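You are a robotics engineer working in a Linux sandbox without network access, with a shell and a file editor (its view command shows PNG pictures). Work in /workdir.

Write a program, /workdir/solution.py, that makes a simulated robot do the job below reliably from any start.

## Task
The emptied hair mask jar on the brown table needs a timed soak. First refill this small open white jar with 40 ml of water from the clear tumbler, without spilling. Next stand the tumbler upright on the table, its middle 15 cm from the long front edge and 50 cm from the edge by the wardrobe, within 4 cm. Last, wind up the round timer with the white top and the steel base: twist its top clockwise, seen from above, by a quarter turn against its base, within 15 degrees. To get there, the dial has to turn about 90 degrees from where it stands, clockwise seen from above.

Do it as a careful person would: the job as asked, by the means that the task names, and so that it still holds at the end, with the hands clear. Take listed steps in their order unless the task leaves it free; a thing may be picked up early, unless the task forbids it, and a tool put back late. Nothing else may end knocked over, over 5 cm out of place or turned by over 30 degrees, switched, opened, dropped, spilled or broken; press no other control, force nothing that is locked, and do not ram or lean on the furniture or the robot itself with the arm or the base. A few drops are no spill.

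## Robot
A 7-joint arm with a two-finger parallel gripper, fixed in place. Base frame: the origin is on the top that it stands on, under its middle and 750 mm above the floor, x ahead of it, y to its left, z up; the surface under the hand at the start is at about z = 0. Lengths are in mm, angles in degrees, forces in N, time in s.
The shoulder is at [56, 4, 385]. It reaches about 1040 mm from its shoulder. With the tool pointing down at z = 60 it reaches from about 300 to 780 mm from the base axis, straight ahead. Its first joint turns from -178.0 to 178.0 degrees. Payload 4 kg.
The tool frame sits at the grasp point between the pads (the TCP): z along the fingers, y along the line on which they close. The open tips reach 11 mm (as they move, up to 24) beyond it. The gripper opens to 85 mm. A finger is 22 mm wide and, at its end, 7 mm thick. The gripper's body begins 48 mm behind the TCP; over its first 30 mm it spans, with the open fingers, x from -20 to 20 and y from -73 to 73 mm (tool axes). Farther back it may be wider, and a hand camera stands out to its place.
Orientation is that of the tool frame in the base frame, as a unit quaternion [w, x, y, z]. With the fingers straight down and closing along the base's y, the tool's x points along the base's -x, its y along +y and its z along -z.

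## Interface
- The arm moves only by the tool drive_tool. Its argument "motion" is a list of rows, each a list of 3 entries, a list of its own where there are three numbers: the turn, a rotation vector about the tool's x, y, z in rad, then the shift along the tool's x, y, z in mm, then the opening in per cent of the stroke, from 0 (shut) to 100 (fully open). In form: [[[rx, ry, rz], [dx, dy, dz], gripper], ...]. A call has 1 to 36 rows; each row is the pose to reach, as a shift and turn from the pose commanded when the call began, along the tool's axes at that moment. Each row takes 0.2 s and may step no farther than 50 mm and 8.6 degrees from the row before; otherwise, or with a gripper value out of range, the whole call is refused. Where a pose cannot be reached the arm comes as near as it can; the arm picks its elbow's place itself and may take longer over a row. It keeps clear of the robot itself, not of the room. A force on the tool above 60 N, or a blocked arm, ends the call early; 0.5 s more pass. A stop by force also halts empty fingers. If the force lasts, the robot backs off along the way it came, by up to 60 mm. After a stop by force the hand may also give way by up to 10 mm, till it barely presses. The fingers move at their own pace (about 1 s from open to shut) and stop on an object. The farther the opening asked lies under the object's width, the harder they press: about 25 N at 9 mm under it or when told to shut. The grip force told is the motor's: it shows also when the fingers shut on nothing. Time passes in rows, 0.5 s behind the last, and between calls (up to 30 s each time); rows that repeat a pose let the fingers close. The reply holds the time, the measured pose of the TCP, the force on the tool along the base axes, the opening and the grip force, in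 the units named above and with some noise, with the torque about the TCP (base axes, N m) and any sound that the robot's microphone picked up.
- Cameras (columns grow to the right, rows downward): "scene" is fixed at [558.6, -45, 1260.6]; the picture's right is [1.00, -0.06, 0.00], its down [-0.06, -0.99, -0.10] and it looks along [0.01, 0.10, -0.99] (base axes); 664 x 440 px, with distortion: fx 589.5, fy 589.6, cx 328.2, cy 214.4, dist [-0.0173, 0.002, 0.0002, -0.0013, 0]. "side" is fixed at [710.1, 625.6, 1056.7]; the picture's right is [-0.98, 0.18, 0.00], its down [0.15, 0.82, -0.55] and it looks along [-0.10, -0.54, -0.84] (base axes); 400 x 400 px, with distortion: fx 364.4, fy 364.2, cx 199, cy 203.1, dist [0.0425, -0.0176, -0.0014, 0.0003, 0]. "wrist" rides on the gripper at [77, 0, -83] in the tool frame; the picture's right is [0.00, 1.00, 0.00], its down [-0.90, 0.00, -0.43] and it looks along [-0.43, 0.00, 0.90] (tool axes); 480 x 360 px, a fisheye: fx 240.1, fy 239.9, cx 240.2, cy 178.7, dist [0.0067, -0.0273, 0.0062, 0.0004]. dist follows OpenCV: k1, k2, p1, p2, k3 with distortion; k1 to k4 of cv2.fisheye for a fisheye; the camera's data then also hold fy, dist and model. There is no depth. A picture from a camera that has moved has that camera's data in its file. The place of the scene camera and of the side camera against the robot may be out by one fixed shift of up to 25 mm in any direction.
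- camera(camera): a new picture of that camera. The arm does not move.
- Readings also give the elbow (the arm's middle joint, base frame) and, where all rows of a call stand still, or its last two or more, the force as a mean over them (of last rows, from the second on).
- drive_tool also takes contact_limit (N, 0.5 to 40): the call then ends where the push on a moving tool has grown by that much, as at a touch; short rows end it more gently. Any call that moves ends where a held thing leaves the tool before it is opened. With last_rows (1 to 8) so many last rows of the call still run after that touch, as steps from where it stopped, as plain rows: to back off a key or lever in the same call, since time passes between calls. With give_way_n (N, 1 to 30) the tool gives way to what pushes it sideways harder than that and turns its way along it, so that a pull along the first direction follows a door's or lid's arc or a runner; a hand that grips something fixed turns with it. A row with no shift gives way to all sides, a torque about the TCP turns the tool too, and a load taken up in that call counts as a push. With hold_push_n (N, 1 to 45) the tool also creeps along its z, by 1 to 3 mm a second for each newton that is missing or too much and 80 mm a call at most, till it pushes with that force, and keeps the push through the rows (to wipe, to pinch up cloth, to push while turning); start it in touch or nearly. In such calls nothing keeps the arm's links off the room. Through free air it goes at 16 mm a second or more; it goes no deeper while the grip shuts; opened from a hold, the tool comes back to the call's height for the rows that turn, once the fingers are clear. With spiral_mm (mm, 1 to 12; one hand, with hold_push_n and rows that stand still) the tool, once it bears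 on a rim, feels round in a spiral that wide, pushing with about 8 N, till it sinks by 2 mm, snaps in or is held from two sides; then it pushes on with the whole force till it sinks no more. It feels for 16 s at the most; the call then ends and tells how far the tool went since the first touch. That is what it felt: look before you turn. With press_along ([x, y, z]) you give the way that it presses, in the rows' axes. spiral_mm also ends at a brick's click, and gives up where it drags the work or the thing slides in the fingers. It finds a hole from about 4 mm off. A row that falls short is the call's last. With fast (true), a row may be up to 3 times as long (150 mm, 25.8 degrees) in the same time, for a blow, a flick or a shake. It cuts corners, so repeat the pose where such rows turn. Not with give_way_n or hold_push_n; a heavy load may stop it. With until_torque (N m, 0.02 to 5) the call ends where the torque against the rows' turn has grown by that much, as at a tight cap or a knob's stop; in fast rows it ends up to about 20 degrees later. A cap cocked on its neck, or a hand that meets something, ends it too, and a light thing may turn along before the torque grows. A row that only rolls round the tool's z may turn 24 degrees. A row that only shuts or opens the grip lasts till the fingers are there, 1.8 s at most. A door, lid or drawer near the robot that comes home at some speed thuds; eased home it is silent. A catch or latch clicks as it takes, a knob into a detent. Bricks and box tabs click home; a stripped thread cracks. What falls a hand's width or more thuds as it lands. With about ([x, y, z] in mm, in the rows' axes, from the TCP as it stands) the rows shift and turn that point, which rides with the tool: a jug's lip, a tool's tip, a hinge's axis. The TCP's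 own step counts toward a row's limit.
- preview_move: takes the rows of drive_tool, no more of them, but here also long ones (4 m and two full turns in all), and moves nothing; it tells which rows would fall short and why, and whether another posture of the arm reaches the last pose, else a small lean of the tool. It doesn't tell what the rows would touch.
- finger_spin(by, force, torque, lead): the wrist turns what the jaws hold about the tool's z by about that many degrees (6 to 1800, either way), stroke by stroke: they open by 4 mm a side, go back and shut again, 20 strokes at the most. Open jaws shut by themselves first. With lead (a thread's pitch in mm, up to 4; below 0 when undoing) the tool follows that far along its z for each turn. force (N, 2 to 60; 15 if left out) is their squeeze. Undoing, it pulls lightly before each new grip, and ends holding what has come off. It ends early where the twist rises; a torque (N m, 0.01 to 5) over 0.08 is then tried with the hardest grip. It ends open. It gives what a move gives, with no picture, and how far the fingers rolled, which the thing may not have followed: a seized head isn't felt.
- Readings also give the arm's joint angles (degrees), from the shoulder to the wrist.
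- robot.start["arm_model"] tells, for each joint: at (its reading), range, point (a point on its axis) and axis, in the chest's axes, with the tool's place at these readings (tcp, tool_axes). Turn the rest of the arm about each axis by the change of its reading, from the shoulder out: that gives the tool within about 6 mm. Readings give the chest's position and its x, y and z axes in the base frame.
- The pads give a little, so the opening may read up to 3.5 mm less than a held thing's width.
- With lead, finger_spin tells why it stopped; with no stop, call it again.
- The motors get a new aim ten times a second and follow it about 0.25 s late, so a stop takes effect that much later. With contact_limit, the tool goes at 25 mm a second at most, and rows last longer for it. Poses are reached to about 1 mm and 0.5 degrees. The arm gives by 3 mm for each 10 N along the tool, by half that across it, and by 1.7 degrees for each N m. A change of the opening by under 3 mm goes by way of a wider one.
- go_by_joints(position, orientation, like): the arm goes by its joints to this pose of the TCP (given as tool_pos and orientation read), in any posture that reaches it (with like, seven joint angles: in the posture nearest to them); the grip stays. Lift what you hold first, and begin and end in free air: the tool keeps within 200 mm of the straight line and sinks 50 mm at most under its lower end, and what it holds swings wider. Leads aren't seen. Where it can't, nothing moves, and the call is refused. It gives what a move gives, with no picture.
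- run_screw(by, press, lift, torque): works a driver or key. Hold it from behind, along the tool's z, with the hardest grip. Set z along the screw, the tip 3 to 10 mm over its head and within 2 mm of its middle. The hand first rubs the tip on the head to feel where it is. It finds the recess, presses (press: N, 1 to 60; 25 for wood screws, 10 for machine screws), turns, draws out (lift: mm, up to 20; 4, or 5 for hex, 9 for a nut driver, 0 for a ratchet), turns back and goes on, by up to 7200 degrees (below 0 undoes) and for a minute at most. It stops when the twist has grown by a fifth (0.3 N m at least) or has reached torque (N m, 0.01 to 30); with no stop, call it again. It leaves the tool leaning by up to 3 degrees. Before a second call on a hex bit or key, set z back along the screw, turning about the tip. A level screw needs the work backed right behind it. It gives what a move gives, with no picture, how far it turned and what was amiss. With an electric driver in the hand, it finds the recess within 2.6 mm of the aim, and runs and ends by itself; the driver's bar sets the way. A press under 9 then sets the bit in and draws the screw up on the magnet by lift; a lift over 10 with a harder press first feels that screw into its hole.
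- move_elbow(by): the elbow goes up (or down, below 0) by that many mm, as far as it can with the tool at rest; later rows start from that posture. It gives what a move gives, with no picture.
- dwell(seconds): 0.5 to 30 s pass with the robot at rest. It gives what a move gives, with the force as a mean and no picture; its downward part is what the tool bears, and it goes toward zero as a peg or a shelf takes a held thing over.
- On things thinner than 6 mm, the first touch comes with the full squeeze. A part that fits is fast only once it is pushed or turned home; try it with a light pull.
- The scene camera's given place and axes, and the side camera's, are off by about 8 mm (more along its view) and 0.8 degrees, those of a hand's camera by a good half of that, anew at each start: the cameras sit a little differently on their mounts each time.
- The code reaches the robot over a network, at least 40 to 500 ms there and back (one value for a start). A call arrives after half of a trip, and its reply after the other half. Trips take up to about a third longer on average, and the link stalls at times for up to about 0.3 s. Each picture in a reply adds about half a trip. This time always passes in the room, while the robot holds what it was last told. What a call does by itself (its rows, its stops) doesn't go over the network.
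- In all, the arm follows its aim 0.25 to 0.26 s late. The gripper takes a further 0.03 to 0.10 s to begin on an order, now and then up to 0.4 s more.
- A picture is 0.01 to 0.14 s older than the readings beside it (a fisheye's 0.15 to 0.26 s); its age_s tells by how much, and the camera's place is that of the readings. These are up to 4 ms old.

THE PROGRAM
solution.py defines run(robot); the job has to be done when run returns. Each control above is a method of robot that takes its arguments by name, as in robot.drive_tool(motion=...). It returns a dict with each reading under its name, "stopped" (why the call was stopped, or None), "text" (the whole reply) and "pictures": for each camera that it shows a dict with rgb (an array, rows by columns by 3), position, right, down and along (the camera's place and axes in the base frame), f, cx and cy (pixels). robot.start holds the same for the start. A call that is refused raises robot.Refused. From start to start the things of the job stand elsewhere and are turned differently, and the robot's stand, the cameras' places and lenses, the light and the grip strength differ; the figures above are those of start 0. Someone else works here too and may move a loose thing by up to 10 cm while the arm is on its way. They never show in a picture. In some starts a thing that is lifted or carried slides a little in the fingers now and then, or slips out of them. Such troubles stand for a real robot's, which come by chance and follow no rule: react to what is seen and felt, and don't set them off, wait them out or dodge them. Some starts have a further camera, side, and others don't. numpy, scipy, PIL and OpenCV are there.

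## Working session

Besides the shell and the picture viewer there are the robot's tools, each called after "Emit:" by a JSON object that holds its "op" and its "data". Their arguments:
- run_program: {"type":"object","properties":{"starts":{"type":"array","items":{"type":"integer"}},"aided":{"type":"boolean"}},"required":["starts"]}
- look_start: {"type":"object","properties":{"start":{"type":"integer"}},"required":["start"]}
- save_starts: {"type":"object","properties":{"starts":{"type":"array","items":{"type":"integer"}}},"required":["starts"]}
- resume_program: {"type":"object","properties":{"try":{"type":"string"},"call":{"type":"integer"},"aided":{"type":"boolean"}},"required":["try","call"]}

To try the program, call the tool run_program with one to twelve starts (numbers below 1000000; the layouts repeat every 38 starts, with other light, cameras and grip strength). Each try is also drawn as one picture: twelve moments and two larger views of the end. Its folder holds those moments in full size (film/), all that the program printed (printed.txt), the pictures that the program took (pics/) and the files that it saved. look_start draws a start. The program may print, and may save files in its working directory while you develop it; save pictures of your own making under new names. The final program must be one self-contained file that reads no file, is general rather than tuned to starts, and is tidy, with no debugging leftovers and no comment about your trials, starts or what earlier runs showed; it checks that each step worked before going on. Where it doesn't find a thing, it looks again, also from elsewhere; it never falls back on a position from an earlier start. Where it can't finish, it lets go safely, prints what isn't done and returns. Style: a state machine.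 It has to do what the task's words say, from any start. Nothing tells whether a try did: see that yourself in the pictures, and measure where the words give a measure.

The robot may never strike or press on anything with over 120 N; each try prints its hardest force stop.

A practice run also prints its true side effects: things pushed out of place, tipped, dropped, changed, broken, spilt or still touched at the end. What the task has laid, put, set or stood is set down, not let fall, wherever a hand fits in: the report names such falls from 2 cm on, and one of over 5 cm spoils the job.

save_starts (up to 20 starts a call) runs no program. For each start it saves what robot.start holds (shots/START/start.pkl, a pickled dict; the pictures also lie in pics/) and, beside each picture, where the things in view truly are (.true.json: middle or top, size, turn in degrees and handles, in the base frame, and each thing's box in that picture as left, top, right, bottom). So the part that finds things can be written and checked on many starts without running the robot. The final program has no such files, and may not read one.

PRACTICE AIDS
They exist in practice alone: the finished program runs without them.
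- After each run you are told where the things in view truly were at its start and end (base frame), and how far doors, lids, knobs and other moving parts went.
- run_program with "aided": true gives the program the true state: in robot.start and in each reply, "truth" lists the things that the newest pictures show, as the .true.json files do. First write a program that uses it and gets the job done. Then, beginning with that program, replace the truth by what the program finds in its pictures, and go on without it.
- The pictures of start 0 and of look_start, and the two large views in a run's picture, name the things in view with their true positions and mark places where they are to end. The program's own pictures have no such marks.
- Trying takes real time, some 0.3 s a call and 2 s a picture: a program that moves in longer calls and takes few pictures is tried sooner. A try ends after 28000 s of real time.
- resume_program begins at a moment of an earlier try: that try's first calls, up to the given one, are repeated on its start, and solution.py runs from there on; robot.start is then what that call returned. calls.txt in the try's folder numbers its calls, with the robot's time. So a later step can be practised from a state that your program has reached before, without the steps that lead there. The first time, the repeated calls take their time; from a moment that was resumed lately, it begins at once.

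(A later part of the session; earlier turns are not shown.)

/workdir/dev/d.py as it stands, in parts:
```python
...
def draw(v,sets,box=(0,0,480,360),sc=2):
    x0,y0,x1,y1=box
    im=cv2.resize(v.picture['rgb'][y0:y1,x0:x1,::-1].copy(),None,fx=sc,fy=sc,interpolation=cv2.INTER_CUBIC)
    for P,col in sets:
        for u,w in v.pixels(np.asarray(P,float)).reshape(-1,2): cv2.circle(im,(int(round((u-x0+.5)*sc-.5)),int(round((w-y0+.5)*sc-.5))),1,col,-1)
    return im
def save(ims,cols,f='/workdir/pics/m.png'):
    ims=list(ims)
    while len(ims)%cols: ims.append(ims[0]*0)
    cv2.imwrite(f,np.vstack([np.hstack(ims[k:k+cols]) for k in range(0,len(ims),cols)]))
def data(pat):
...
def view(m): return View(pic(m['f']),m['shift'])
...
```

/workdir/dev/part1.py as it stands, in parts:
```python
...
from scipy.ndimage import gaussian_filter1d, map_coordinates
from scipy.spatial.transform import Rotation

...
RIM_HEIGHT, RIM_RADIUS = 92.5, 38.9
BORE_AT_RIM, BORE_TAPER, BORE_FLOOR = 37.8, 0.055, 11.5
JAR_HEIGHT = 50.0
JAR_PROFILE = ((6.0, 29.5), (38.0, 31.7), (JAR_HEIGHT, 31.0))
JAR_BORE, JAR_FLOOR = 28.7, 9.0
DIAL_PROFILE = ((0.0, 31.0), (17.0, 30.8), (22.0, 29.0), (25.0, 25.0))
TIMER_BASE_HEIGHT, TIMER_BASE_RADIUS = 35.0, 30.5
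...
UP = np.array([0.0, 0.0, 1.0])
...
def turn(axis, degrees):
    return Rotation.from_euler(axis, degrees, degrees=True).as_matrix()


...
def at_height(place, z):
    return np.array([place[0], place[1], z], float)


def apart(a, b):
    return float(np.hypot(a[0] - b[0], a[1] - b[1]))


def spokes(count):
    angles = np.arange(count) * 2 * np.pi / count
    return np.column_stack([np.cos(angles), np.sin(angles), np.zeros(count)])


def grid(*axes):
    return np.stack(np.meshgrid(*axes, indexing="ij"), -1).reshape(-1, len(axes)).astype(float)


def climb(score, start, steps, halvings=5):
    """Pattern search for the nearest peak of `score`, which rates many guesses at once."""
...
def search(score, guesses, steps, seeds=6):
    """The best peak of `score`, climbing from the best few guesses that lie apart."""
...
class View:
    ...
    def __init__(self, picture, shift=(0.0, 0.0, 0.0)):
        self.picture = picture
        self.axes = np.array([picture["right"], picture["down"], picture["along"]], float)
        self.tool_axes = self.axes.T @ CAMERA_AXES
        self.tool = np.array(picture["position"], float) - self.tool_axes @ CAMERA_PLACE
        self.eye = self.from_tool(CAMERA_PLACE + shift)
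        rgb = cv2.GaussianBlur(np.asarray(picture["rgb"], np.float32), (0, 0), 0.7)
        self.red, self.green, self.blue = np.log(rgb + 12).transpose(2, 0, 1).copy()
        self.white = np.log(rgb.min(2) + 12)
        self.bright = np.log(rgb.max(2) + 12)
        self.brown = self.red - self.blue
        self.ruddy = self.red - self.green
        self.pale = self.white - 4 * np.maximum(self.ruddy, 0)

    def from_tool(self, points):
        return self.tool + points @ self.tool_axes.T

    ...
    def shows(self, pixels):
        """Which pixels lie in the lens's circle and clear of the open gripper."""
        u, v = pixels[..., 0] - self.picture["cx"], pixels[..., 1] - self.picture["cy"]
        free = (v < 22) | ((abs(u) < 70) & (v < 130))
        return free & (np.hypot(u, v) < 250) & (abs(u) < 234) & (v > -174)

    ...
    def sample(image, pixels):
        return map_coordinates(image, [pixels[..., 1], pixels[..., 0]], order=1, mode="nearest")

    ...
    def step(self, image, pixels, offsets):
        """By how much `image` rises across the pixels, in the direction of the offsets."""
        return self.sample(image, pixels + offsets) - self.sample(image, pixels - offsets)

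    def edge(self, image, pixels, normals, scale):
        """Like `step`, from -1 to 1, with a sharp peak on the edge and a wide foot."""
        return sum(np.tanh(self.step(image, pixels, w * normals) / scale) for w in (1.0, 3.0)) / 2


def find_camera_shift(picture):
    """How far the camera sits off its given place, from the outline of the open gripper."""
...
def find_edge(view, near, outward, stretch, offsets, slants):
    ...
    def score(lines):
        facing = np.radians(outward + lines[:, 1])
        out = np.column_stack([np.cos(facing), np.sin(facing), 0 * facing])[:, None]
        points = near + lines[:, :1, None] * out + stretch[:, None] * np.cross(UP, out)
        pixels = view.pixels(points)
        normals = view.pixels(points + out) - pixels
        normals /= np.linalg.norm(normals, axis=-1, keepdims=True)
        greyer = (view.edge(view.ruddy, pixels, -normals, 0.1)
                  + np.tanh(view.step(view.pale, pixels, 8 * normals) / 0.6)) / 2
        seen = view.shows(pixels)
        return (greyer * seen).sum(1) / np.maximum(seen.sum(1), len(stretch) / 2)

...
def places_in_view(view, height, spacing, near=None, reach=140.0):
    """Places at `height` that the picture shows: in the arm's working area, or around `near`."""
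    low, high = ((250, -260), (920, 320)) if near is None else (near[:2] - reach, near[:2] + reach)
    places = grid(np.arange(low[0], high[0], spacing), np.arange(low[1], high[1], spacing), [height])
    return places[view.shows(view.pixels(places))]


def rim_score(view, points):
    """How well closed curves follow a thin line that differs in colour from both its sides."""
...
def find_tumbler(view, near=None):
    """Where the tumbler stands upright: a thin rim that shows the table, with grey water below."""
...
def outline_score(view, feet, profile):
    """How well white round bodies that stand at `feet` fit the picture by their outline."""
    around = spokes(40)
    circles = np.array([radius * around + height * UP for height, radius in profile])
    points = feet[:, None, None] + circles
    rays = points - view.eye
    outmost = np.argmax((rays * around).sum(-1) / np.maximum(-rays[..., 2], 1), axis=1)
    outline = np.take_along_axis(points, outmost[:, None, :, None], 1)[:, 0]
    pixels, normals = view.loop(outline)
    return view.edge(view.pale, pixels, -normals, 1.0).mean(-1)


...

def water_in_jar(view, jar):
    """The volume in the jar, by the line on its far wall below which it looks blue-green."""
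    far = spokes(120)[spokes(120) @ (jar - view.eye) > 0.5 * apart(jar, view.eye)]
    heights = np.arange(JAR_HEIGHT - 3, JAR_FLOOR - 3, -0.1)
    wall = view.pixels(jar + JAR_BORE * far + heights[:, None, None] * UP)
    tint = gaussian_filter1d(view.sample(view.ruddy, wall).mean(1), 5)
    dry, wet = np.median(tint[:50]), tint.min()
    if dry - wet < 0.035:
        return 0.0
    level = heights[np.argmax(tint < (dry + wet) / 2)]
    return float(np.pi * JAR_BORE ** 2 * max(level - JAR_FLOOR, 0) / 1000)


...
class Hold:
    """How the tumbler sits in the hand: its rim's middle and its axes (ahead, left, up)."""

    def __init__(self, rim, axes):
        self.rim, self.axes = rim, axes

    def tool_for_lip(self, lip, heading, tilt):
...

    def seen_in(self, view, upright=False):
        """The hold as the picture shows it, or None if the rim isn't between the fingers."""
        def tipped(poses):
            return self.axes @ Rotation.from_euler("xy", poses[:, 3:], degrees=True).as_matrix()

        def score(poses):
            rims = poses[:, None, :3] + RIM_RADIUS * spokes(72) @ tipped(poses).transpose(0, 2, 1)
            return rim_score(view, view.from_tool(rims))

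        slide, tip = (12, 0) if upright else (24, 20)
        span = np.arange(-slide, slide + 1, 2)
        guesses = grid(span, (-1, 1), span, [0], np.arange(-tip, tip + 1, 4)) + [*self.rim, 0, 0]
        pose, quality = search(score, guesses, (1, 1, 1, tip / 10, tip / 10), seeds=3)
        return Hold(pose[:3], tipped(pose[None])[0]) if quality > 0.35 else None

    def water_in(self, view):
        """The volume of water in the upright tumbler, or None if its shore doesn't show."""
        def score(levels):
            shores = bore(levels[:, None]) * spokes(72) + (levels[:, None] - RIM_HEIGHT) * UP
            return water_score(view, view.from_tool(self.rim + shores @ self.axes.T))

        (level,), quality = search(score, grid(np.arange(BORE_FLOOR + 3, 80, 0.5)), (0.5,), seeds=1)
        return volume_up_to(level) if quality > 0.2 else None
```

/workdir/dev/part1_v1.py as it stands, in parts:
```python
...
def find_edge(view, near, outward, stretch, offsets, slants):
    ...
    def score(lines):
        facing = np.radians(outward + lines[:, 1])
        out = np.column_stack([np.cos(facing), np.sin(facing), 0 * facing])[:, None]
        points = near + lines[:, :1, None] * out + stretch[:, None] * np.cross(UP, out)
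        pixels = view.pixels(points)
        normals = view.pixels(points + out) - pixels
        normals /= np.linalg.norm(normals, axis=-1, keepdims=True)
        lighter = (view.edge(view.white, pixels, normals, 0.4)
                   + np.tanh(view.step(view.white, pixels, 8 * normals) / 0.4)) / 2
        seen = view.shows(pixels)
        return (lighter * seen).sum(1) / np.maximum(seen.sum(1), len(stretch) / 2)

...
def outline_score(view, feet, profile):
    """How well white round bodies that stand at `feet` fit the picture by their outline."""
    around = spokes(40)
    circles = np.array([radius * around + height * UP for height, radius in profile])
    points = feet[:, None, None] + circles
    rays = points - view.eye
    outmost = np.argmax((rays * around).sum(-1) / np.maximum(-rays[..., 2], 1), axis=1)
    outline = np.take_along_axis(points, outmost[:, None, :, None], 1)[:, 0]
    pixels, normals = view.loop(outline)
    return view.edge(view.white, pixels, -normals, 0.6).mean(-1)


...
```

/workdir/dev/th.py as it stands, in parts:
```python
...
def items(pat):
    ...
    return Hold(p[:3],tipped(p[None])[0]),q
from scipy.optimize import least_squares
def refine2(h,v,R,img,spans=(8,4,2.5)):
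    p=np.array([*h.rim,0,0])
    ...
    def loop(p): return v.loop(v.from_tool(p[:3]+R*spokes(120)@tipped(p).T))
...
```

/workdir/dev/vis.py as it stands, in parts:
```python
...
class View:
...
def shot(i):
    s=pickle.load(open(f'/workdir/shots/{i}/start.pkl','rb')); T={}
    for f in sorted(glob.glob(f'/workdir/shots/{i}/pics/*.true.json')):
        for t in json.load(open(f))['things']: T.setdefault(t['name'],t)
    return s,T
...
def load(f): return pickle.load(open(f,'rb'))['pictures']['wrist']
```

View /workdir/pics/m.png

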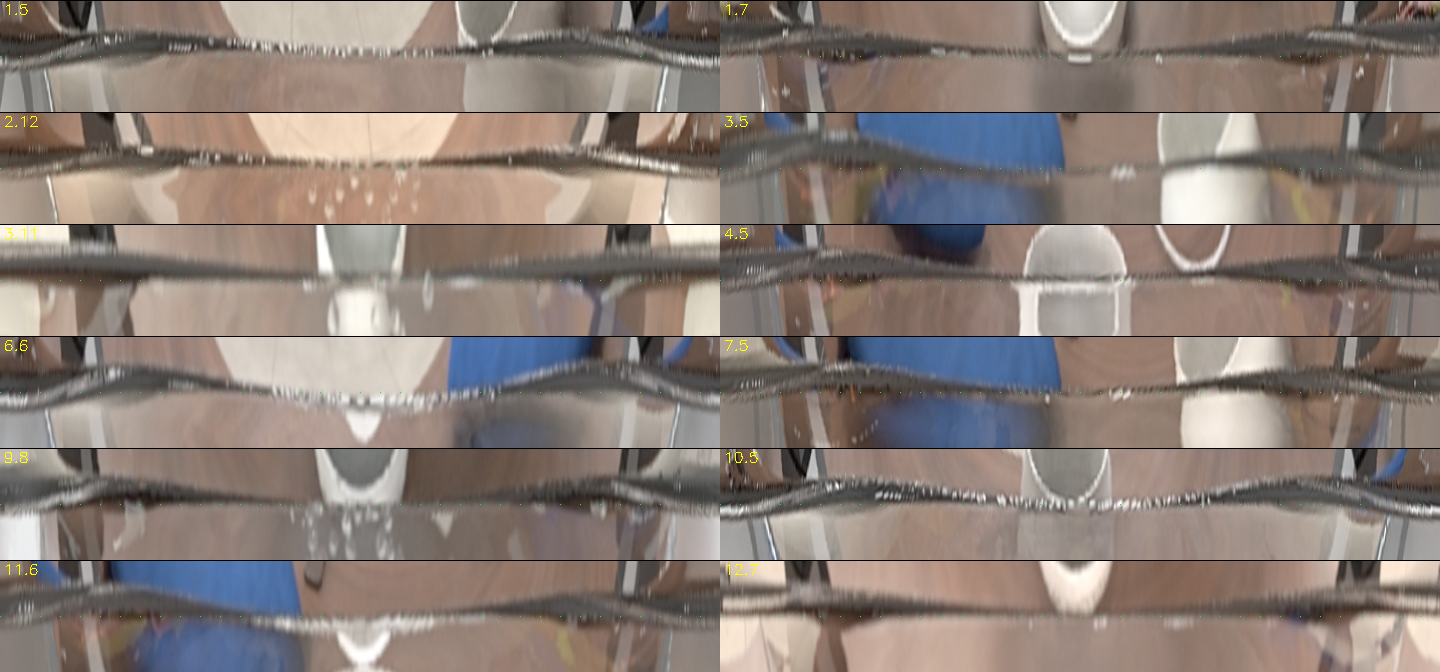

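```bash
cd /workdir/dev; python - <<'E'
s=open('part1.py').read()
s=s.replace('''from scipy.spatial.transform''','''from scipy.optimize import least_squares
from scipy.spatial.transform''')
s=s.replace('''JAR_HEIGHT = 50.0
JAR_PROFILE = ((6.0, 29.5), (38.0, 31.7), (JAR_HEIGHT, 31.0))
JAR_BORE, JAR_FLOOR = 28.7, 9.0
''','''JAR_HEIGHT, JAR_RADIUS, JAR_MOUTH, JAR_BORE, JAR_FLOOR = 49.5, 31.0, 29.4, 30.35, 3.0
JAR_PROFILE = ((6.0, 29.5), (38.0, 31.7), (JAR_HEIGHT, JAR_RADIUS))
''')
s=s.replace('''        self.pale = self.white - 4 * np.maximum(self.ruddy, 0)
''','')
s=s.replace("np.tanh(view.step(view.pale, pixels, 8 * normals) / 0.6)","np.tanh(view.step(view.white, pixels, 8 * normals) / 0.4)")
s=s.replace("return view.edge(view.pale, pixels, -normals, 1.0).mean(-1)","return view.edge(view.white, pixels, -normals, 0.6).mean(-1)")
s=s.replace('''def water_in_jar(view, jar):''','''def find_jar_mouth(view, near):
    """Where the jar stands, from close by: its bright rim shows even against the light."""
    around, light = spokes(48), np.exp(view.white)

    def rings(tops, radius):
        return view.loop(tops[:, None] + radius * around)

    def far_side(tops):
        away = (tops - view.eye) * [1, 1, 0]
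        return away @ around.T > -0.4 * np.linalg.norm(away, axis=1, keepdims=True)

    def score(tops):
        (outer, normals), (inner, _) = rings(tops, JAR_RADIUS), rings(tops, JAR_MOUTH)
        return np.where(far_side(tops), view.edge(view.white, outer, -normals, 0.4),
                        view.edge(view.white, inner, normals, 0.4)).mean(1)

    top, quality = search(score, places_in_view(view, JAR_HEIGHT, 2.0, near), (1, 1, 0), seeds=3)
    if quality < 0.45:
        return None

    def sharpness(tops):
        pixels, normals = rings(tops, JAR_RADIUS)
        return (view.step(light, pixels, -0.7 * normals) * far_side(top[None])).mean(1)

    return at_height(climb(sharpness, top, (0.3, 0.3, 0))[0], 0)


def water_in_jar(view, jar):''')
s=s.replace("heights = np.arange(JAR_HEIGHT - 3, JAR_FLOOR - 3, -0.1)","heights = np.arange(JAR_HEIGHT - 8, JAR_FLOOR - 5, -0.1)")
a=s.index('    def seen_in'); b=s.index('    def water_in(')
s=s[:a]+'''    def seen_in(self, view):
        """The hold as the picture shows it: this one unless the rim has moved; None without a rim."""
        def tipped(poses):
            return self.axes @ turn("y", poses[:, 3:])

        def rims(poses, shape):
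            return view.from_tool(poses[:, None, :3] + shape @ tipped(poses).transpose(0, 2, 1))

        def inner_edge(pose):
            return view.loop(rims(pose[None], spokes(120) * RIM_INNER_EDGE)[0])

        span = np.arange(-24, 25, 2)
        guesses = grid(span, (-1, 1), span, np.arange(-20, 21, 4)) + [*self.rim, 0]
        pose, quality = search(lambda poses: rim_score(view, rims(poses, RIM_RADIUS * spokes(72))),
                               guesses, (1, 1, 1, 2), seeds=3)
        if quality < 0.35:
            return None
        matt = cv2.morphologyEx(view.red, cv2.MORPH_OPEN, np.ones((3, 3)))
        for reach in (8, 4, 2.5):
            pixels, normals = inner_edge(pose)
            across = np.arange(-reach, reach + 0.1, 0.25)
            darkening = view.step(matt, pixels + across[:, None, None] * normals, -normals)
            pixels = pixels + across[darkening.argmax(0), None] * normals
            pose = least_squares(lambda p: ((inner_edge(p)[0] - pixels) * normals).sum(1), pose,
                                 loss="cauchy", f_scale=reach / 5).x
        outline, normals = inner_edge(pose)
        if self.outline is not None and np.median(abs(((outline - self.outline) * normals).sum(1))) < 1.2:
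            return self
        return Hold(pose[:3], tipped(pose[None])[0], outline)

'''+s[b:]
s=s.replace('''    def __init__(self, rim, axes):
        self.rim, self.axes = rim, axes
''','''    def __init__(self, rim, axes, outline=None):
        self.rim, self.axes, self.outline = rim, axes, outline
''')
s=s.replace('''BORE_AT_RIM, BORE''','''RIM_INNER_EDGE = (38.6, 37.2, 0.0)  # as the hand camera sees it: the glass looks thicker at the sides
BORE_AT_RIM, BORE''',1)
open('part1.py','w').write(s)
E
cat > a.py <<'E'
from th import *
I=items('007*'); Q=[0]
_s=part1.search
def S(*a,**k):
    r=_s(*a,**k); Q[0]=r[1]; return r
part1.search=S
for run,g in itertools.groupby(I,lambda x:x[0]['run']):
    o=[];J=[]
    for m,v,A,e in g:
        if m['state']=='grasp_tumbler':
            h=Hold(np.array([42.,0,-11.5]),A).seen_in(v); h=Hold(h.rim,A,h.outline); V=h.water_in(v); o.append(f'V{V:.0f} q{Q[0]:.2f} z{v.from_tool(h.rim)[2]:.1f}'); e0=0; continue
        n=Hold(h.rim,h.axes).seen_in(v); nn=np.roll(n.outline,-1,0)-np.roll(n.outline,1,0); nn=nn[:,::-1]*[1,-1]/np.linalg.norm(nn,axis=1,keepdims=True)
        d=np.median(abs(((n.outline-h.outline)*nn).sum(1)))
        if d>=1.2: h=n
        o.append(f"{d:.1f}"+(f"*({Rotation.from_matrix(A.T@h.axes).as_euler('xyz',degrees=True)[1]:.1f}|{e:.1f})" if d>=1.2 else ''))
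        if m['state']=='gauge_jar' and v.tool_axes[2,2]<-.7:
            j=find_jar_mouth(v,m['jar']); J.append(f'{water_in_jar(v,j):.1f}(q{Q[0]:.2f})' if j is not None else f'None q{Q[0]:.2f}')
    print(run[9:],*o); print('     ',*J)
E
python a.py
```

```text
1 V86 q0.53 z92.7 0.2 0.8 0.6 0.7 0.6 0.5
      0.0(q0.47) 32.4(q0.51) 44.3(q0.50)
2 V87 q0.57 z93.3 0.2 0.2 0.3 0.2 0.2 0.4 25.0*(0.3|0.0)
      0.0(q0.47) 32.4(q0.46) 38.5(q0.49) None q0.42
3 V88 q0.54 z92.9 0.3 0.9 4.5*(-6.7|-7.1) 0.2 3.0*(-11.7|-12.1) 1.1 0.8 1.3*(-11.5|-12.0)
      0.0(q0.85) 14.5(q0.84) 32.7(q0.85) 34.7(q0.79) 48.6(q0.83)
4 V89 q0.62 z92.9 0.4 0.5 0.9 0.8 0.8 0.8
      0.0(q0.91) 39.1(q0.90) 50.6(q0.86)
5 V88 q0.36 z92.7 0.5 0.5 1.0 0.8 0.4 0.4
      None q0.43 29.8(q0.48) 42.0(q0.50)
6 V92 q0.37 z92.9 1.5*(-2.6|0.0) 1.7*(-0.0|-0.5) 0.2 1.9*(-3.6|-3.6) 0.1 3.6*(-6.2|-6.0) 2.0*(-7.1|-6.0)
      0.0(q0.47) 26.6(q0.48) None q0.42 None q0.44
7 V88 q0.61 z92.4 0.2 1.4*(-1.6|-0.9) 0.2 2.9*(-4.8|-4.8) 0.1 0.5 0.5
      0.0(q0.84) 27.2(q0.90) 33.6(q0.85) 46.6(q0.84)
8 V87 q0.53 z92.3 0.2 0.8 0.9 0.9 0.2 0.4
      None q0.40 None q0.41 None q0.38
9 V84 q0.54 z92.6 0.5 0.3 0.7 0.9 0.4 0.6
      0.0(q0.91) 27.8(q0.90) 49.8(q0.91)
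10 V91 q0.46 z92.4 0.9 0.6 0.3 0.3 0.8 1.0
      0.0(q0.45) 30.4(q0.48) 41.4(q0.47)
11 V90 q0.57 z93.0 0.4 0.5 0.6 0.8 0.6 3.0*(-0.5|0.0)
      0.0(q0.87) 29.2(q0.88) 46.6(q0.86)
12 V84 q0.64 z92.9 0.3 0.5 2.6*(-2.5|-3.8) 0.1 1.8*(-4.9|-6.0) 0.6 0.8
      0.0(q0.92) 31.8(q0.90) 37.9(q0.90) 47.2(q0.90)
```

```bash
cd /workdir/dev; python - <<'E'
s=open('part1.py').read()
a=s.index('def find_jar_mouth'); b=s.index('def water_in_jar')
s=s[:a]+'''def find_jar_mouth(view, near):
    """Where the jar stands, from close by: its bright rim shows even against the light."""
    around = spokes(48)

    def score(tops):
        inside, rim, outside = (view.sample(view.white, view.pixels(tops[:, None] + radius * around))
                                for radius in JAR_RADIUS + np.array([-3.4, -0.8, 1.8]))
        return (np.tanh((rim - inside) / 0.25) + np.tanh((rim - outside) / 0.25)).mean(1) / 2

    top, quality = search(score, places_in_view(view, JAR_HEIGHT, 1.5, near), (1, 1, 0), seeds=3)
    if quality < 0.45:
        return None
    light, far = np.exp(view.white), around @ (top - view.eye) > -0.4 * apart(top, view.eye)

    def sharpness(tops):
        pixels, normals = view.loop(tops[:, None] + JAR_RADIUS * around)
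        return view.step(light, pixels, -0.7 * normals)[:, far].mean(1)

    span = np.arange(-2, 2.1, 0.5)
    return at_height(search(sharpness, top + grid(span, span, [0]), (0.3, 0.3, 0), seeds=1)[0], 0)


'''+s[b:]
s=s.replace("JAR_HEIGHT, JAR_RADIUS, JAR_MOUTH, JAR_BORE, JAR_FLOOR = 49.5, 31.0, 29.4, 30.35, 3.0","JAR_HEIGHT, JAR_RADIUS, JAR_BORE, JAR_FLOOR = 49.5, 31.0, 30.35, 3.0")
open('part1.py','w').write(s)
E
cat > tq.py <<'E'
# true-peak and best-false-peak qualities of the finders
from d import *
import itertools
_s=part1.search; R=[]; TP=[None]
def S(score,g,steps,seeds=6):
    r=_s(score,g,steps,seeds)
    if len(g)>200 and TP[0] is not None:
        t,v=TP[0]; k=np.linalg.norm(v.pixels(g)-v.pixels(t),axis=1)>25*240/np.linalg.norm(t-v.eye)
        f=_s(score,g[k],steps,seeds); ok=f[0] is not None and np.linalg.norm(v.pixels(f[0])-v.pixels(t))>10
        R.append((r[1],f[1] if ok else 0))
    return r
part1.search=S
which=sys.argv[2].split(',')
for run,ms in itertools.groupby(data(sys.argv[1]),lambda m:m['run']):
    O={}
    def t(name,f,v,tp,*a):
        if name not in which: return
        TP[0]=(tp,v); R.clear(); r=f(v,*a)
        O.setdefault(name,[]).append(f"{100*R[0][0]:.0f}/{100*R[0][1]:.0f}"+('NONE' if r is None else f'ERR{apart(r,tp):.0f}' if apart(r,tp)>(12 if name=='dial' else 7) else '')+(f'={water_in_jar(v,r):.1f}' if name=='mouth' and r is not None else ''))
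    for m in ms:
        v=view(m); T=m['T']; over=m['state']=='find_things' or m['i']==2
        if over:
            t('tum',find_tumbler,v,at_height(T['tum'],92.5)); t('jar',find_jar,v,at_height(T['hai'],0)); t('dial',find_dial,v,T['dia']-12*UP,at_height(T['hai'],0))
        elif 'tumbler_stayed' in m['ch']: t('near',find_tumbler,v,at_height(T['tum'],92.5),m['tumbler'])
        elif m['state'] in('gauge_jar','puddle') and v.tool_axes[2,2]<-.7: t('mouth',find_jar_mouth,v,at_height(T['hai'],49.5),m['jar'])
    print(run,*[k+' '+' '.join(x) for k,x in O.items()],sep=' | ')
E
python tq.py '007*' mouth > /tmp/1.txt & python tq.py '007*' tum,jar,dial,near; wait; cat /tmp/1.txt
```

```text
007_start1 | tum 54/26 52/24 54/25 | jar 80/41 80/34 80/33 | dial 93/53 93/53 93/53 | near 69/21 64/28 73/19
007_start2 | tum 50/27 47/24 50/24 | jar 82/33 81/33 82/30 | dial 90/53 90/54 90/53 | near 71/20 46/28 71/17
007_start3 | tum 33/27 39/27 40/28 | jar 76/29 75/33 75/31 | dial 89/54 89/53 89/53 | near 46/21 43/32 57/26
007_start4 | tum 39/22 52/23 52/22 | jar 79/24 77/25 78/26 | dial 92/52 92/52 92/52 | near 70/26 43/30 64/20
007_start5 | tum 50/26 45/26 50/26 | jar 73/34 72/31 71/30 | dial 93/52 93/52 93/53 | near 65/18 60/29 73/20
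007_start6 | tum 51/24 48/23 47/22 | jar 78/32 77/25 78/29 | dial 92/53 92/52 92/53 | near 63/20 57/30 70/23
007_start7 | tum 33/30 43/29 47/29 | jar 81/27 81/29 80/28 | dial 94/54 94/54 93/54 | near 43/27 53/32 65/24
007_start8 | tum 51/27 51/24 51/24 | jar 74/39 74/31 74/29 | dial 90/53 91/53 90/53 | near 66/21 53/27 64/19
007_start9 | tum 46/27 45/27 45/28 | jar 72/35 72/35 73/36 | dial 91/54 92/54 91/54 | near 70/22 44/31 61/21
007_start10 | tum 55/29 52/26 55/25 | jar 78/35 78/30 78/29 | dial 94/53 94/53 94/53 | near 68/21 64/28 73/21
007_start11 | tum 47/26 40/26 41/25 | jar 78/32 77/33 76/27 | dial 91/54 91/54 91/54 | near 63/23 53/31 61/20
007_start12 | tum 41/23 37/21 40/21 | jar 74/25 75/29 75/28 | dial 88/52 88/52 88/52 | near 57/24 51/27 60/19
007_start1 | mouth 87/22=0.0 90/24=32.1 89/25=44.3 81/17=42.8
007_start2 | mouth 89/23=0.0 87/24=32.4 90/24=38.5 77/25=50.1 83/33=47.7
007_start3 | mouth 65/16=0.0 63/21=14.5 65/21=32.4 59/19=34.7 61/25=48.6 63/26=47.5
007_start4 | mouth 69/21=0.0 69/21=38.8 64/20=50.6 69/27=50.9
007_start5 | mouth 84/18=0.0 87/25=30.1 87/19=42.0 79/13=39.4
007_start6 | mouth 85/18=0.0 84/26=26.6 82/24=31.5 80/21=38.2 77/16=36.8
007_start7 | mouth 68/21=0.0 73/24=27.2 69/18=33.6 68/18=46.6 68/29=47.5
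007_start8 | mouth 79/31=0.0 81/29=31.3 79/21=47.5 75/11=46.0
007_start9 | mouth 65/18=0.0 71/22=27.8 70/18=49.8 65/26=49.8
007_start10 | mouth 87/32=0.0 88/26=30.4 87/28=41.4 78/11=39.9
007_start11 | mouth 75/31=0.0 77/26=29.2 77/25=46.6 71/27=46.6
007_start12 | mouth 72/22=0.0 76/21=31.8 76/21=37.9 75/19=47.2 67/26=46.3
```

```bash
cd /workdir/dev; cat > a.py <<'E'
from d import *
_s=part1.search; F=[0]
def S(score,g,steps,seeds=6):
    k=np.linalg.norm(g-t,axis=1)>25; F[0]=_s(score,g[k],steps,seeds)[0]; return _s(score,g,steps,seeds)
part1.search=S
ims=[]
want={('3',2),('7',2),('4',2),('3',4),('7',3),('9',4)}
for m in data('007*'):
    if (m['run'][9:],m['i']) in want:
        v=view(m); t=at_height(m['T']['tum'],92.5); r=find_tumbler(v,None if m['i']==2 else m['tumbler'])
        ims.append(draw(v,[(r+92.5*UP+38.9*spokes(12),(0,255,0)),(F[0]+38.9*spokes(24),(0,0,255))],(40,0,440,260),1.25))
save(ims,3)
E
python a.py
```

```text
(no output)
```

View /workdir/pics/m.png

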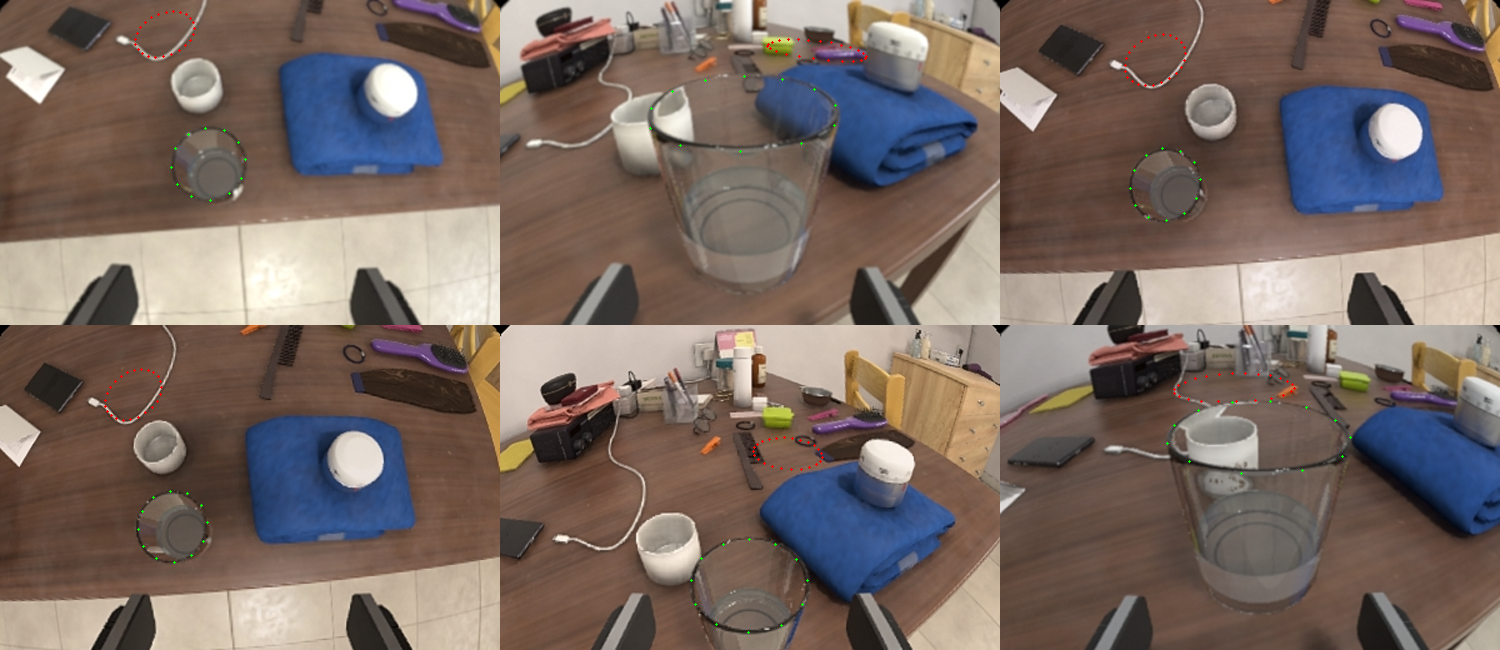

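```bash
cd /workdir/dev; cat > tf.py <<'E'
from d import *
import vis
around=spokes(48)
def feats(view,rims):
    rims=rims[:,None]
    def ring(image,radius,below=0.,q=50): return np.percentile(view.sample(image,view.pixels(rims+radius*around[::3]-below*UP)),q,axis=1)
    points=rims+RIM_RADIUS*around; pixels,normals=view.loop(points); width=np.clip(620/np.linalg.norm(points-view.eye,axis=-1,keepdims=True),3,9)
    F={}
    for nm,image,s in(('red',view.red,.15),('ruddy',view.ruddy,.04)):
        middle=sum(view.sample(image,pixels+k*width*normals) for k in(-.25,.25))/2
        a,b=(view.sample(image,pixels+k*width*normals)-middle for k in(-1,1))
        d=np.sqrt(np.maximum(a,0)*np.maximum(b,0)); F['dark_'+nm]=(d/(d+s)).mean(1)
        if nm=='red': d=np.sqrt(np.minimum(a,0)*np.minimum(b,0)); F['bright']=(d/(d+s)).mean(1)
    F['rim']=rim_score(view,points); F['clutter']=rim_score(view,rims+47*around[::2])
    F['opaque']=np.maximum(abs(ring(view.white,30)-ring(view.white,48))-.2,0)
    tab=ring(view.ruddy,62,92,70)
    F['grey']=np.clip((tab-ring(view.ruddy,18,70,70))/.12,-.5,1)
    F['blue']=np.clip(-ring(view.ruddy,18,70,30)-.1,0,.3)
    F['white']=np.clip(abs(ring(view.red,18,70)-ring(view.red,62,92))-.3,0,.5)
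    F['patchy']=np.clip(ring(view.ruddy,18,70,85)-ring(view.ruddy,18,70,15),0,.25)
    return F
def views():
    for m in data('00[7-9]*'):
        if m['state']=='find_things' or m['i']==2: yield m['run']+'.'+str(m['i']),view(m),at_height(m['T']['tum'],92.5),None
        elif 'tumbler_stayed' in m['ch']: yield m['run']+'.'+str(m['i']),view(m),at_height(m['T']['tum'],92.5),m['tumbler']
    for i in range(40):
        s,T=vis.shot(i); p=s['pictures']['wrist']; v=View(p,find_camera_shift(p)); t=at_height(T['tumbler']['centre'],92.5)
        if v.shows(v.pixels(t)): yield f'shot{i}',v,t,None
if __name__=='__main__':
    D=[]
    for n,v,t,near in views():
        g=places_in_view(v,92.5,2.5,near); r=np.concatenate([rim_score(v,g[i:i+3000,None]+RIM_RADIUS*around) for i in range(0,len(g),3000)])
        d=np.linalg.norm(g-t,axis=1); best=g[np.argmax(r-(d>7))]; r[d<25]=0; k=np.argsort(-r)[:3000]
        D.append((n,feats(v,np.vstack([best,g[k]]))))
    pickle.dump(D,open('/tmp/tf.pkl','wb'))
E
python tf.py; cat > a.py <<'E'
import pickle,numpy as np
from scipy.optimize import minimize
D=pickle.load(open('/tmp/tf.pkl','rb'))
def rep(w):
    S=[sum(F[k]*x for k,x in w.items()) for n,F in D]; t=np.array([s[0] for s in S]); f=np.array([s[1:].max() for s in S])
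    print({k:round(float(x),2) for k,x in w.items()},'\n  true',np.percentile(t,[0,2,10,50]).round(2),'false',np.percentile(f,[50,90,98,100]).round(2),'margin',np.sort(t-f)[:4].round(2),[D[i][0] for i in np.argsort(t-f)[:4]])
rep(dict(rim=1,clutter=-.5,opaque=-.5,grey=.075))
for K in(list(D[0][1]),['rim','clutter','opaque','grey','patchy'],['rim','clutter','opaque','grey','white'],['rim','opaque','grey','patchy','white','clutter'],['rim','bright','opaque','grey','patchy','clutter']):
    X=np.array([np.column_stack([F[k] for k in K])[:1500] for n,F in D])
    def L(w):
        s=X@w[:-1]+w[-1]; return np.logaddexp(0,2-s[:,0]).sum()+np.logaddexp(0,2+s[:,1:].max(1)).sum()+.02*(w[:-1]**2).sum()
    w=minimize(L,[10 if k=='rim' else 0 for k in K]+[-4]).x; rep(dict(zip(K,w/w[K.index('rim')])))
E
python a.py
```

```text
{'rim': 1.0, 'clutter': -0.5, 'opaque': -0.5, 'grey': 0.07} 
  true [0.26 0.3  0.36 0.47] false [0.22 0.26 0.29 0.35] margin [0.03 0.03 0.03 0.07] ['007_start9.4', 'shot12', '007_start7.2', '007_start3.2']
{'dark_red': 1.15, 'bright': -0.14, 'dark_ruddy': 0.26, 'rim': 1.0, 'clutter': 0.08, 'opaque': -0.21, 'grey': 0.2, 'blue': -0.23, 'white': -0.18, 'patchy': -0.27} 
  true [0.77 0.9  0.94 1.15] false [0.46 0.57 0.6  0.62] margin [0.34 0.35 0.42 0.42] ['shot12', 'shot22', '007_start3.4', '007_start4.4']
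{'rim': 1.0, 'clutter': 0.02, 'opaque': -0.0, 'grey': 0.13, 'patchy': -0.24} 
  true [0.35 0.41 0.45 0.56] false [0.27 0.32 0.35 0.43] margin [0.07 0.07 0.11 0.12] ['shot12', '007_start9.4', 'shot0', '007_start3.2']
{'rim': 1.0, 'clutter': 0.03, 'opaque': -0.03, 'grey': 0.13, 'white': -0.13} 
  true [0.37 0.41 0.46 0.57] false [0.29 0.33 0.38 0.44] margin [0.06 0.07 0.11 0.11] ['007_start9.4', 'shot12', '007_start3.2', 'shot0']
{'rim': 1.0, 'opaque': -0.0, 'grey': 0.13, 'patchy': -0.27, 'white': -0.08, 'clutter': 0.02} 
  true [0.35 0.41 0.45 0.56] false [0.27 0.32 0.34 0.43] margin [0.07 0.07 0.11 0.13] ['shot12', '007_start9.4', 'shot0', 'shot22']
{'rim': 1.0, 'bright': -0.32, 'opaque': -0.04, 'grey': 0.11, 'patchy': -0.21, 'clutter': 0.06} 
  true [0.34 0.39 0.44 0.55] false [0.24 0.28 0.32 0.35] margin [0.1  0.13 0.13 0.13] ['shot12', '007_start3.2', 'shot0', '007_start9.4']
```

```bash
cd /workdir/dev; python - <<'E'
exec(open('a.py').read().split("rep(dict(rim")[0])
for w in(dict(dark_red=1),dict(dark_red=1,grey=.15),dict(dark_red=1,dark_ruddy=.3,grey=.15),dict(dark_red=1,dark_ruddy=.5,grey=.2),dict(dark_red=1,dark_ruddy=.4,grey=.15,opaque=-.3),dict(dark_red=1,dark_ruddy=.5,grey=.15,opaque=-.3,white=-.2),dict(dark_red=1,dark_ruddy=.5,grey=.15,opaque=-.3,patchy=-.3)): rep(w)
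E
```

```text
{'dark_red': 1.0} 
  true [0.25 0.25 0.33 0.43] false [0.19 0.25 0.31 0.32] margin [0.04 0.04 0.05 0.06] ['007_start12.4', '007_start3.4', '007_start3.16', '007_start3.21']
{'dark_red': 1.0, 'grey': 0.15} 
  true [0.4  0.4  0.47 0.58] false [0.28 0.35 0.37 0.39] margin [0.04 0.04 0.07 0.08] ['007_start12.4', '007_start3.4', 'shot22', '007_start4.4']
{'dark_red': 1.0, 'dark_ruddy': 0.3, 'grey': 0.15} 
  true [0.43 0.44 0.52 0.6 ] false [0.29 0.35 0.4  0.42] margin [0.06 0.07 0.11 0.12] ['007_start3.4', '007_start12.4', 'shot22', '007_start7.4']
{'dark_red': 1.0, 'dark_ruddy': 0.5, 'grey': 0.2} 
  true [0.48 0.5  0.58 0.68] false [0.36 0.43 0.46 0.51] margin [0.07 0.08 0.09 0.13] ['007_start3.4', 'shot26', '007_start12.4', '007_start7.4']
{'dark_red': 1.0, 'dark_ruddy': 0.4, 'grey': 0.15, 'opaque': -0.3} 
  true [0.43 0.45 0.52 0.61] false [0.3  0.35 0.38 0.44] margin [0.07 0.09 0.12 0.12] ['007_start3.4', '007_start12.4', 'shot26', '007_start7.4']
{'dark_red': 1.0, 'dark_ruddy': 0.5, 'grey': 0.15, 'opaque': -0.3, 'white': -0.2} 
  true [0.44 0.45 0.53 0.62] false [0.3  0.35 0.38 0.46] margin [0.1  0.1  0.1  0.13] ['shot26', '007_start3.4', '007_start12.4', '007_start7.4']
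{'dark_red': 1.0, 'dark_ruddy': 0.5, 'grey': 0.15, 'opaque': -0.3, 'patchy': -0.3} 
  true [0.43 0.44 0.52 0.61] false [0.28 0.34 0.38 0.44] margin [0.07 0.1  0.11 0.14] ['007_start3.4', 'shot26', '007_start12.4', '007_start12.3']
```

```bash
cd /workdir/dev; python - <<'E'
exec(open('a.py').read().split("rep(dict(rim")[0])
A=D
for w in(dict(dark_red=.5,rim=.5,grey=.1),dict(dark_red=.5,rim=.5,grey=.12,opaque=-.2),dict(dark_red=.5,rim=.5,grey=.12,opaque=-.15,patchy=-.25),dict(dark_red=.5,rim=.5,grey=.12,opaque=-.15,patchy=-.25,white=-.1),dict(dark_red=.8,dark_ruddy=.4,grey=.12,opaque=-.2,patchy=-.25)):
    D=[d for d in A if not d[0].endswith('.4')]; rep(w); D=[d for d in A if d[0].endswith('.4')]; rep(w)
E
```

```text
{'dark_red': 0.5, 'rim': 0.5, 'grey': 0.1} 
  true [0.36 0.41 0.44 0.53] false [0.24 0.28 0.32 0.33] margin [0.08 0.15 0.16 0.16] ['shot22', 'shot38', '007_start3.2', 'shot12']
{'dark_red': 0.5, 'rim': 0.5, 'grey': 0.1} 
  true [0.44 0.44 0.46 0.53] false [0.26 0.3  0.33 0.33] margin [0.14 0.16 0.16 0.19] ['007_start4.4', '007_start9.4', '007_start3.4', '007_start12.4']
{'dark_red': 0.5, 'rim': 0.5, 'grey': 0.12, 'opaque': -0.2} 
  true [0.38 0.42 0.45 0.55] false [0.25 0.28 0.3  0.32] margin [0.15 0.15 0.18 0.18] ['shot22', 'shot12', '007_start3.2', 'shot0']
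{'dark_red': 0.5, 'rim': 0.5, 'grey': 0.12, 'opaque': -0.2} 
  true [0.46 0.46 0.48 0.55] false [0.28 0.32 0.34 0.34] margin [0.15 0.16 0.16 0.19] ['007_start4.4', '007_start9.4', '007_start3.4', '007_start12.4']
{'dark_red': 0.5, 'rim': 0.5, 'grey': 0.12, 'opaque': -0.15, 'patchy': -0.25} 
  true [0.37 0.42 0.45 0.54] false [0.23 0.27 0.29 0.3 ] margin [0.14 0.15 0.18 0.19] ['shot12', 'shot22', 'shot0', '007_start7.3']
{'dark_red': 0.5, 'rim': 0.5, 'grey': 0.12, 'opaque': -0.15, 'patchy': -0.25} 
  true [0.45 0.46 0.47 0.54] false [0.26 0.31 0.33 0.33] margin [0.16 0.16 0.17 0.2 ] ['007_start4.4', '007_start9.4', '007_start3.4', '007_start12.4']
{'dark_red': 0.5, 'rim': 0.5, 'grey': 0.12, 'opaque': -0.15, 'patchy': -0.25, 'white': -0.1} 
  true [0.37 0.42 0.45 0.54] false [0.23 0.27 0.29 0.3 ] margin [0.14 0.15 0.18 0.19] ['shot12', 'shot22', 'shot0', '007_start7.3']
{'dark_red': 0.5, 'rim': 0.5, 'grey': 0.12, 'opaque': -0.15, 'patchy': -0.25, 'white': -0.1} 
  true [0.45 0.46 0.47 0.54] false [0.26 0.29 0.3  0.3 ] margin [0.18 0.18 0.2  0.2 ] ['007_start4.4', '007_start9.4', '007_start3.4', '007_start12.4']
{'dark_red': 0.8, 'dark_ruddy': 0.4, 'grey': 0.12, 'opaque': -0.2, 'patchy': -0.25} 
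  true [0.35 0.36 0.42 0.49] false [0.22 0.27 0.3  0.36] margin [0.08 0.11 0.13 0.14] ['shot26', '007_start12.3', 'shot12', 'shot33']
{'dark_red': 0.8, 'dark_ruddy': 0.4, 'grey': 0.12, 'opaque': -0.2, 'patchy': -0.25} 
  true [0.35 0.35 0.37 0.51] false [0.24 0.29 0.3  0.3 ] margin [0.06 0.09 0.12 0.15] ['007_start3.4', '007_start12.4', '007_start7.4', '007_start4.4']
```

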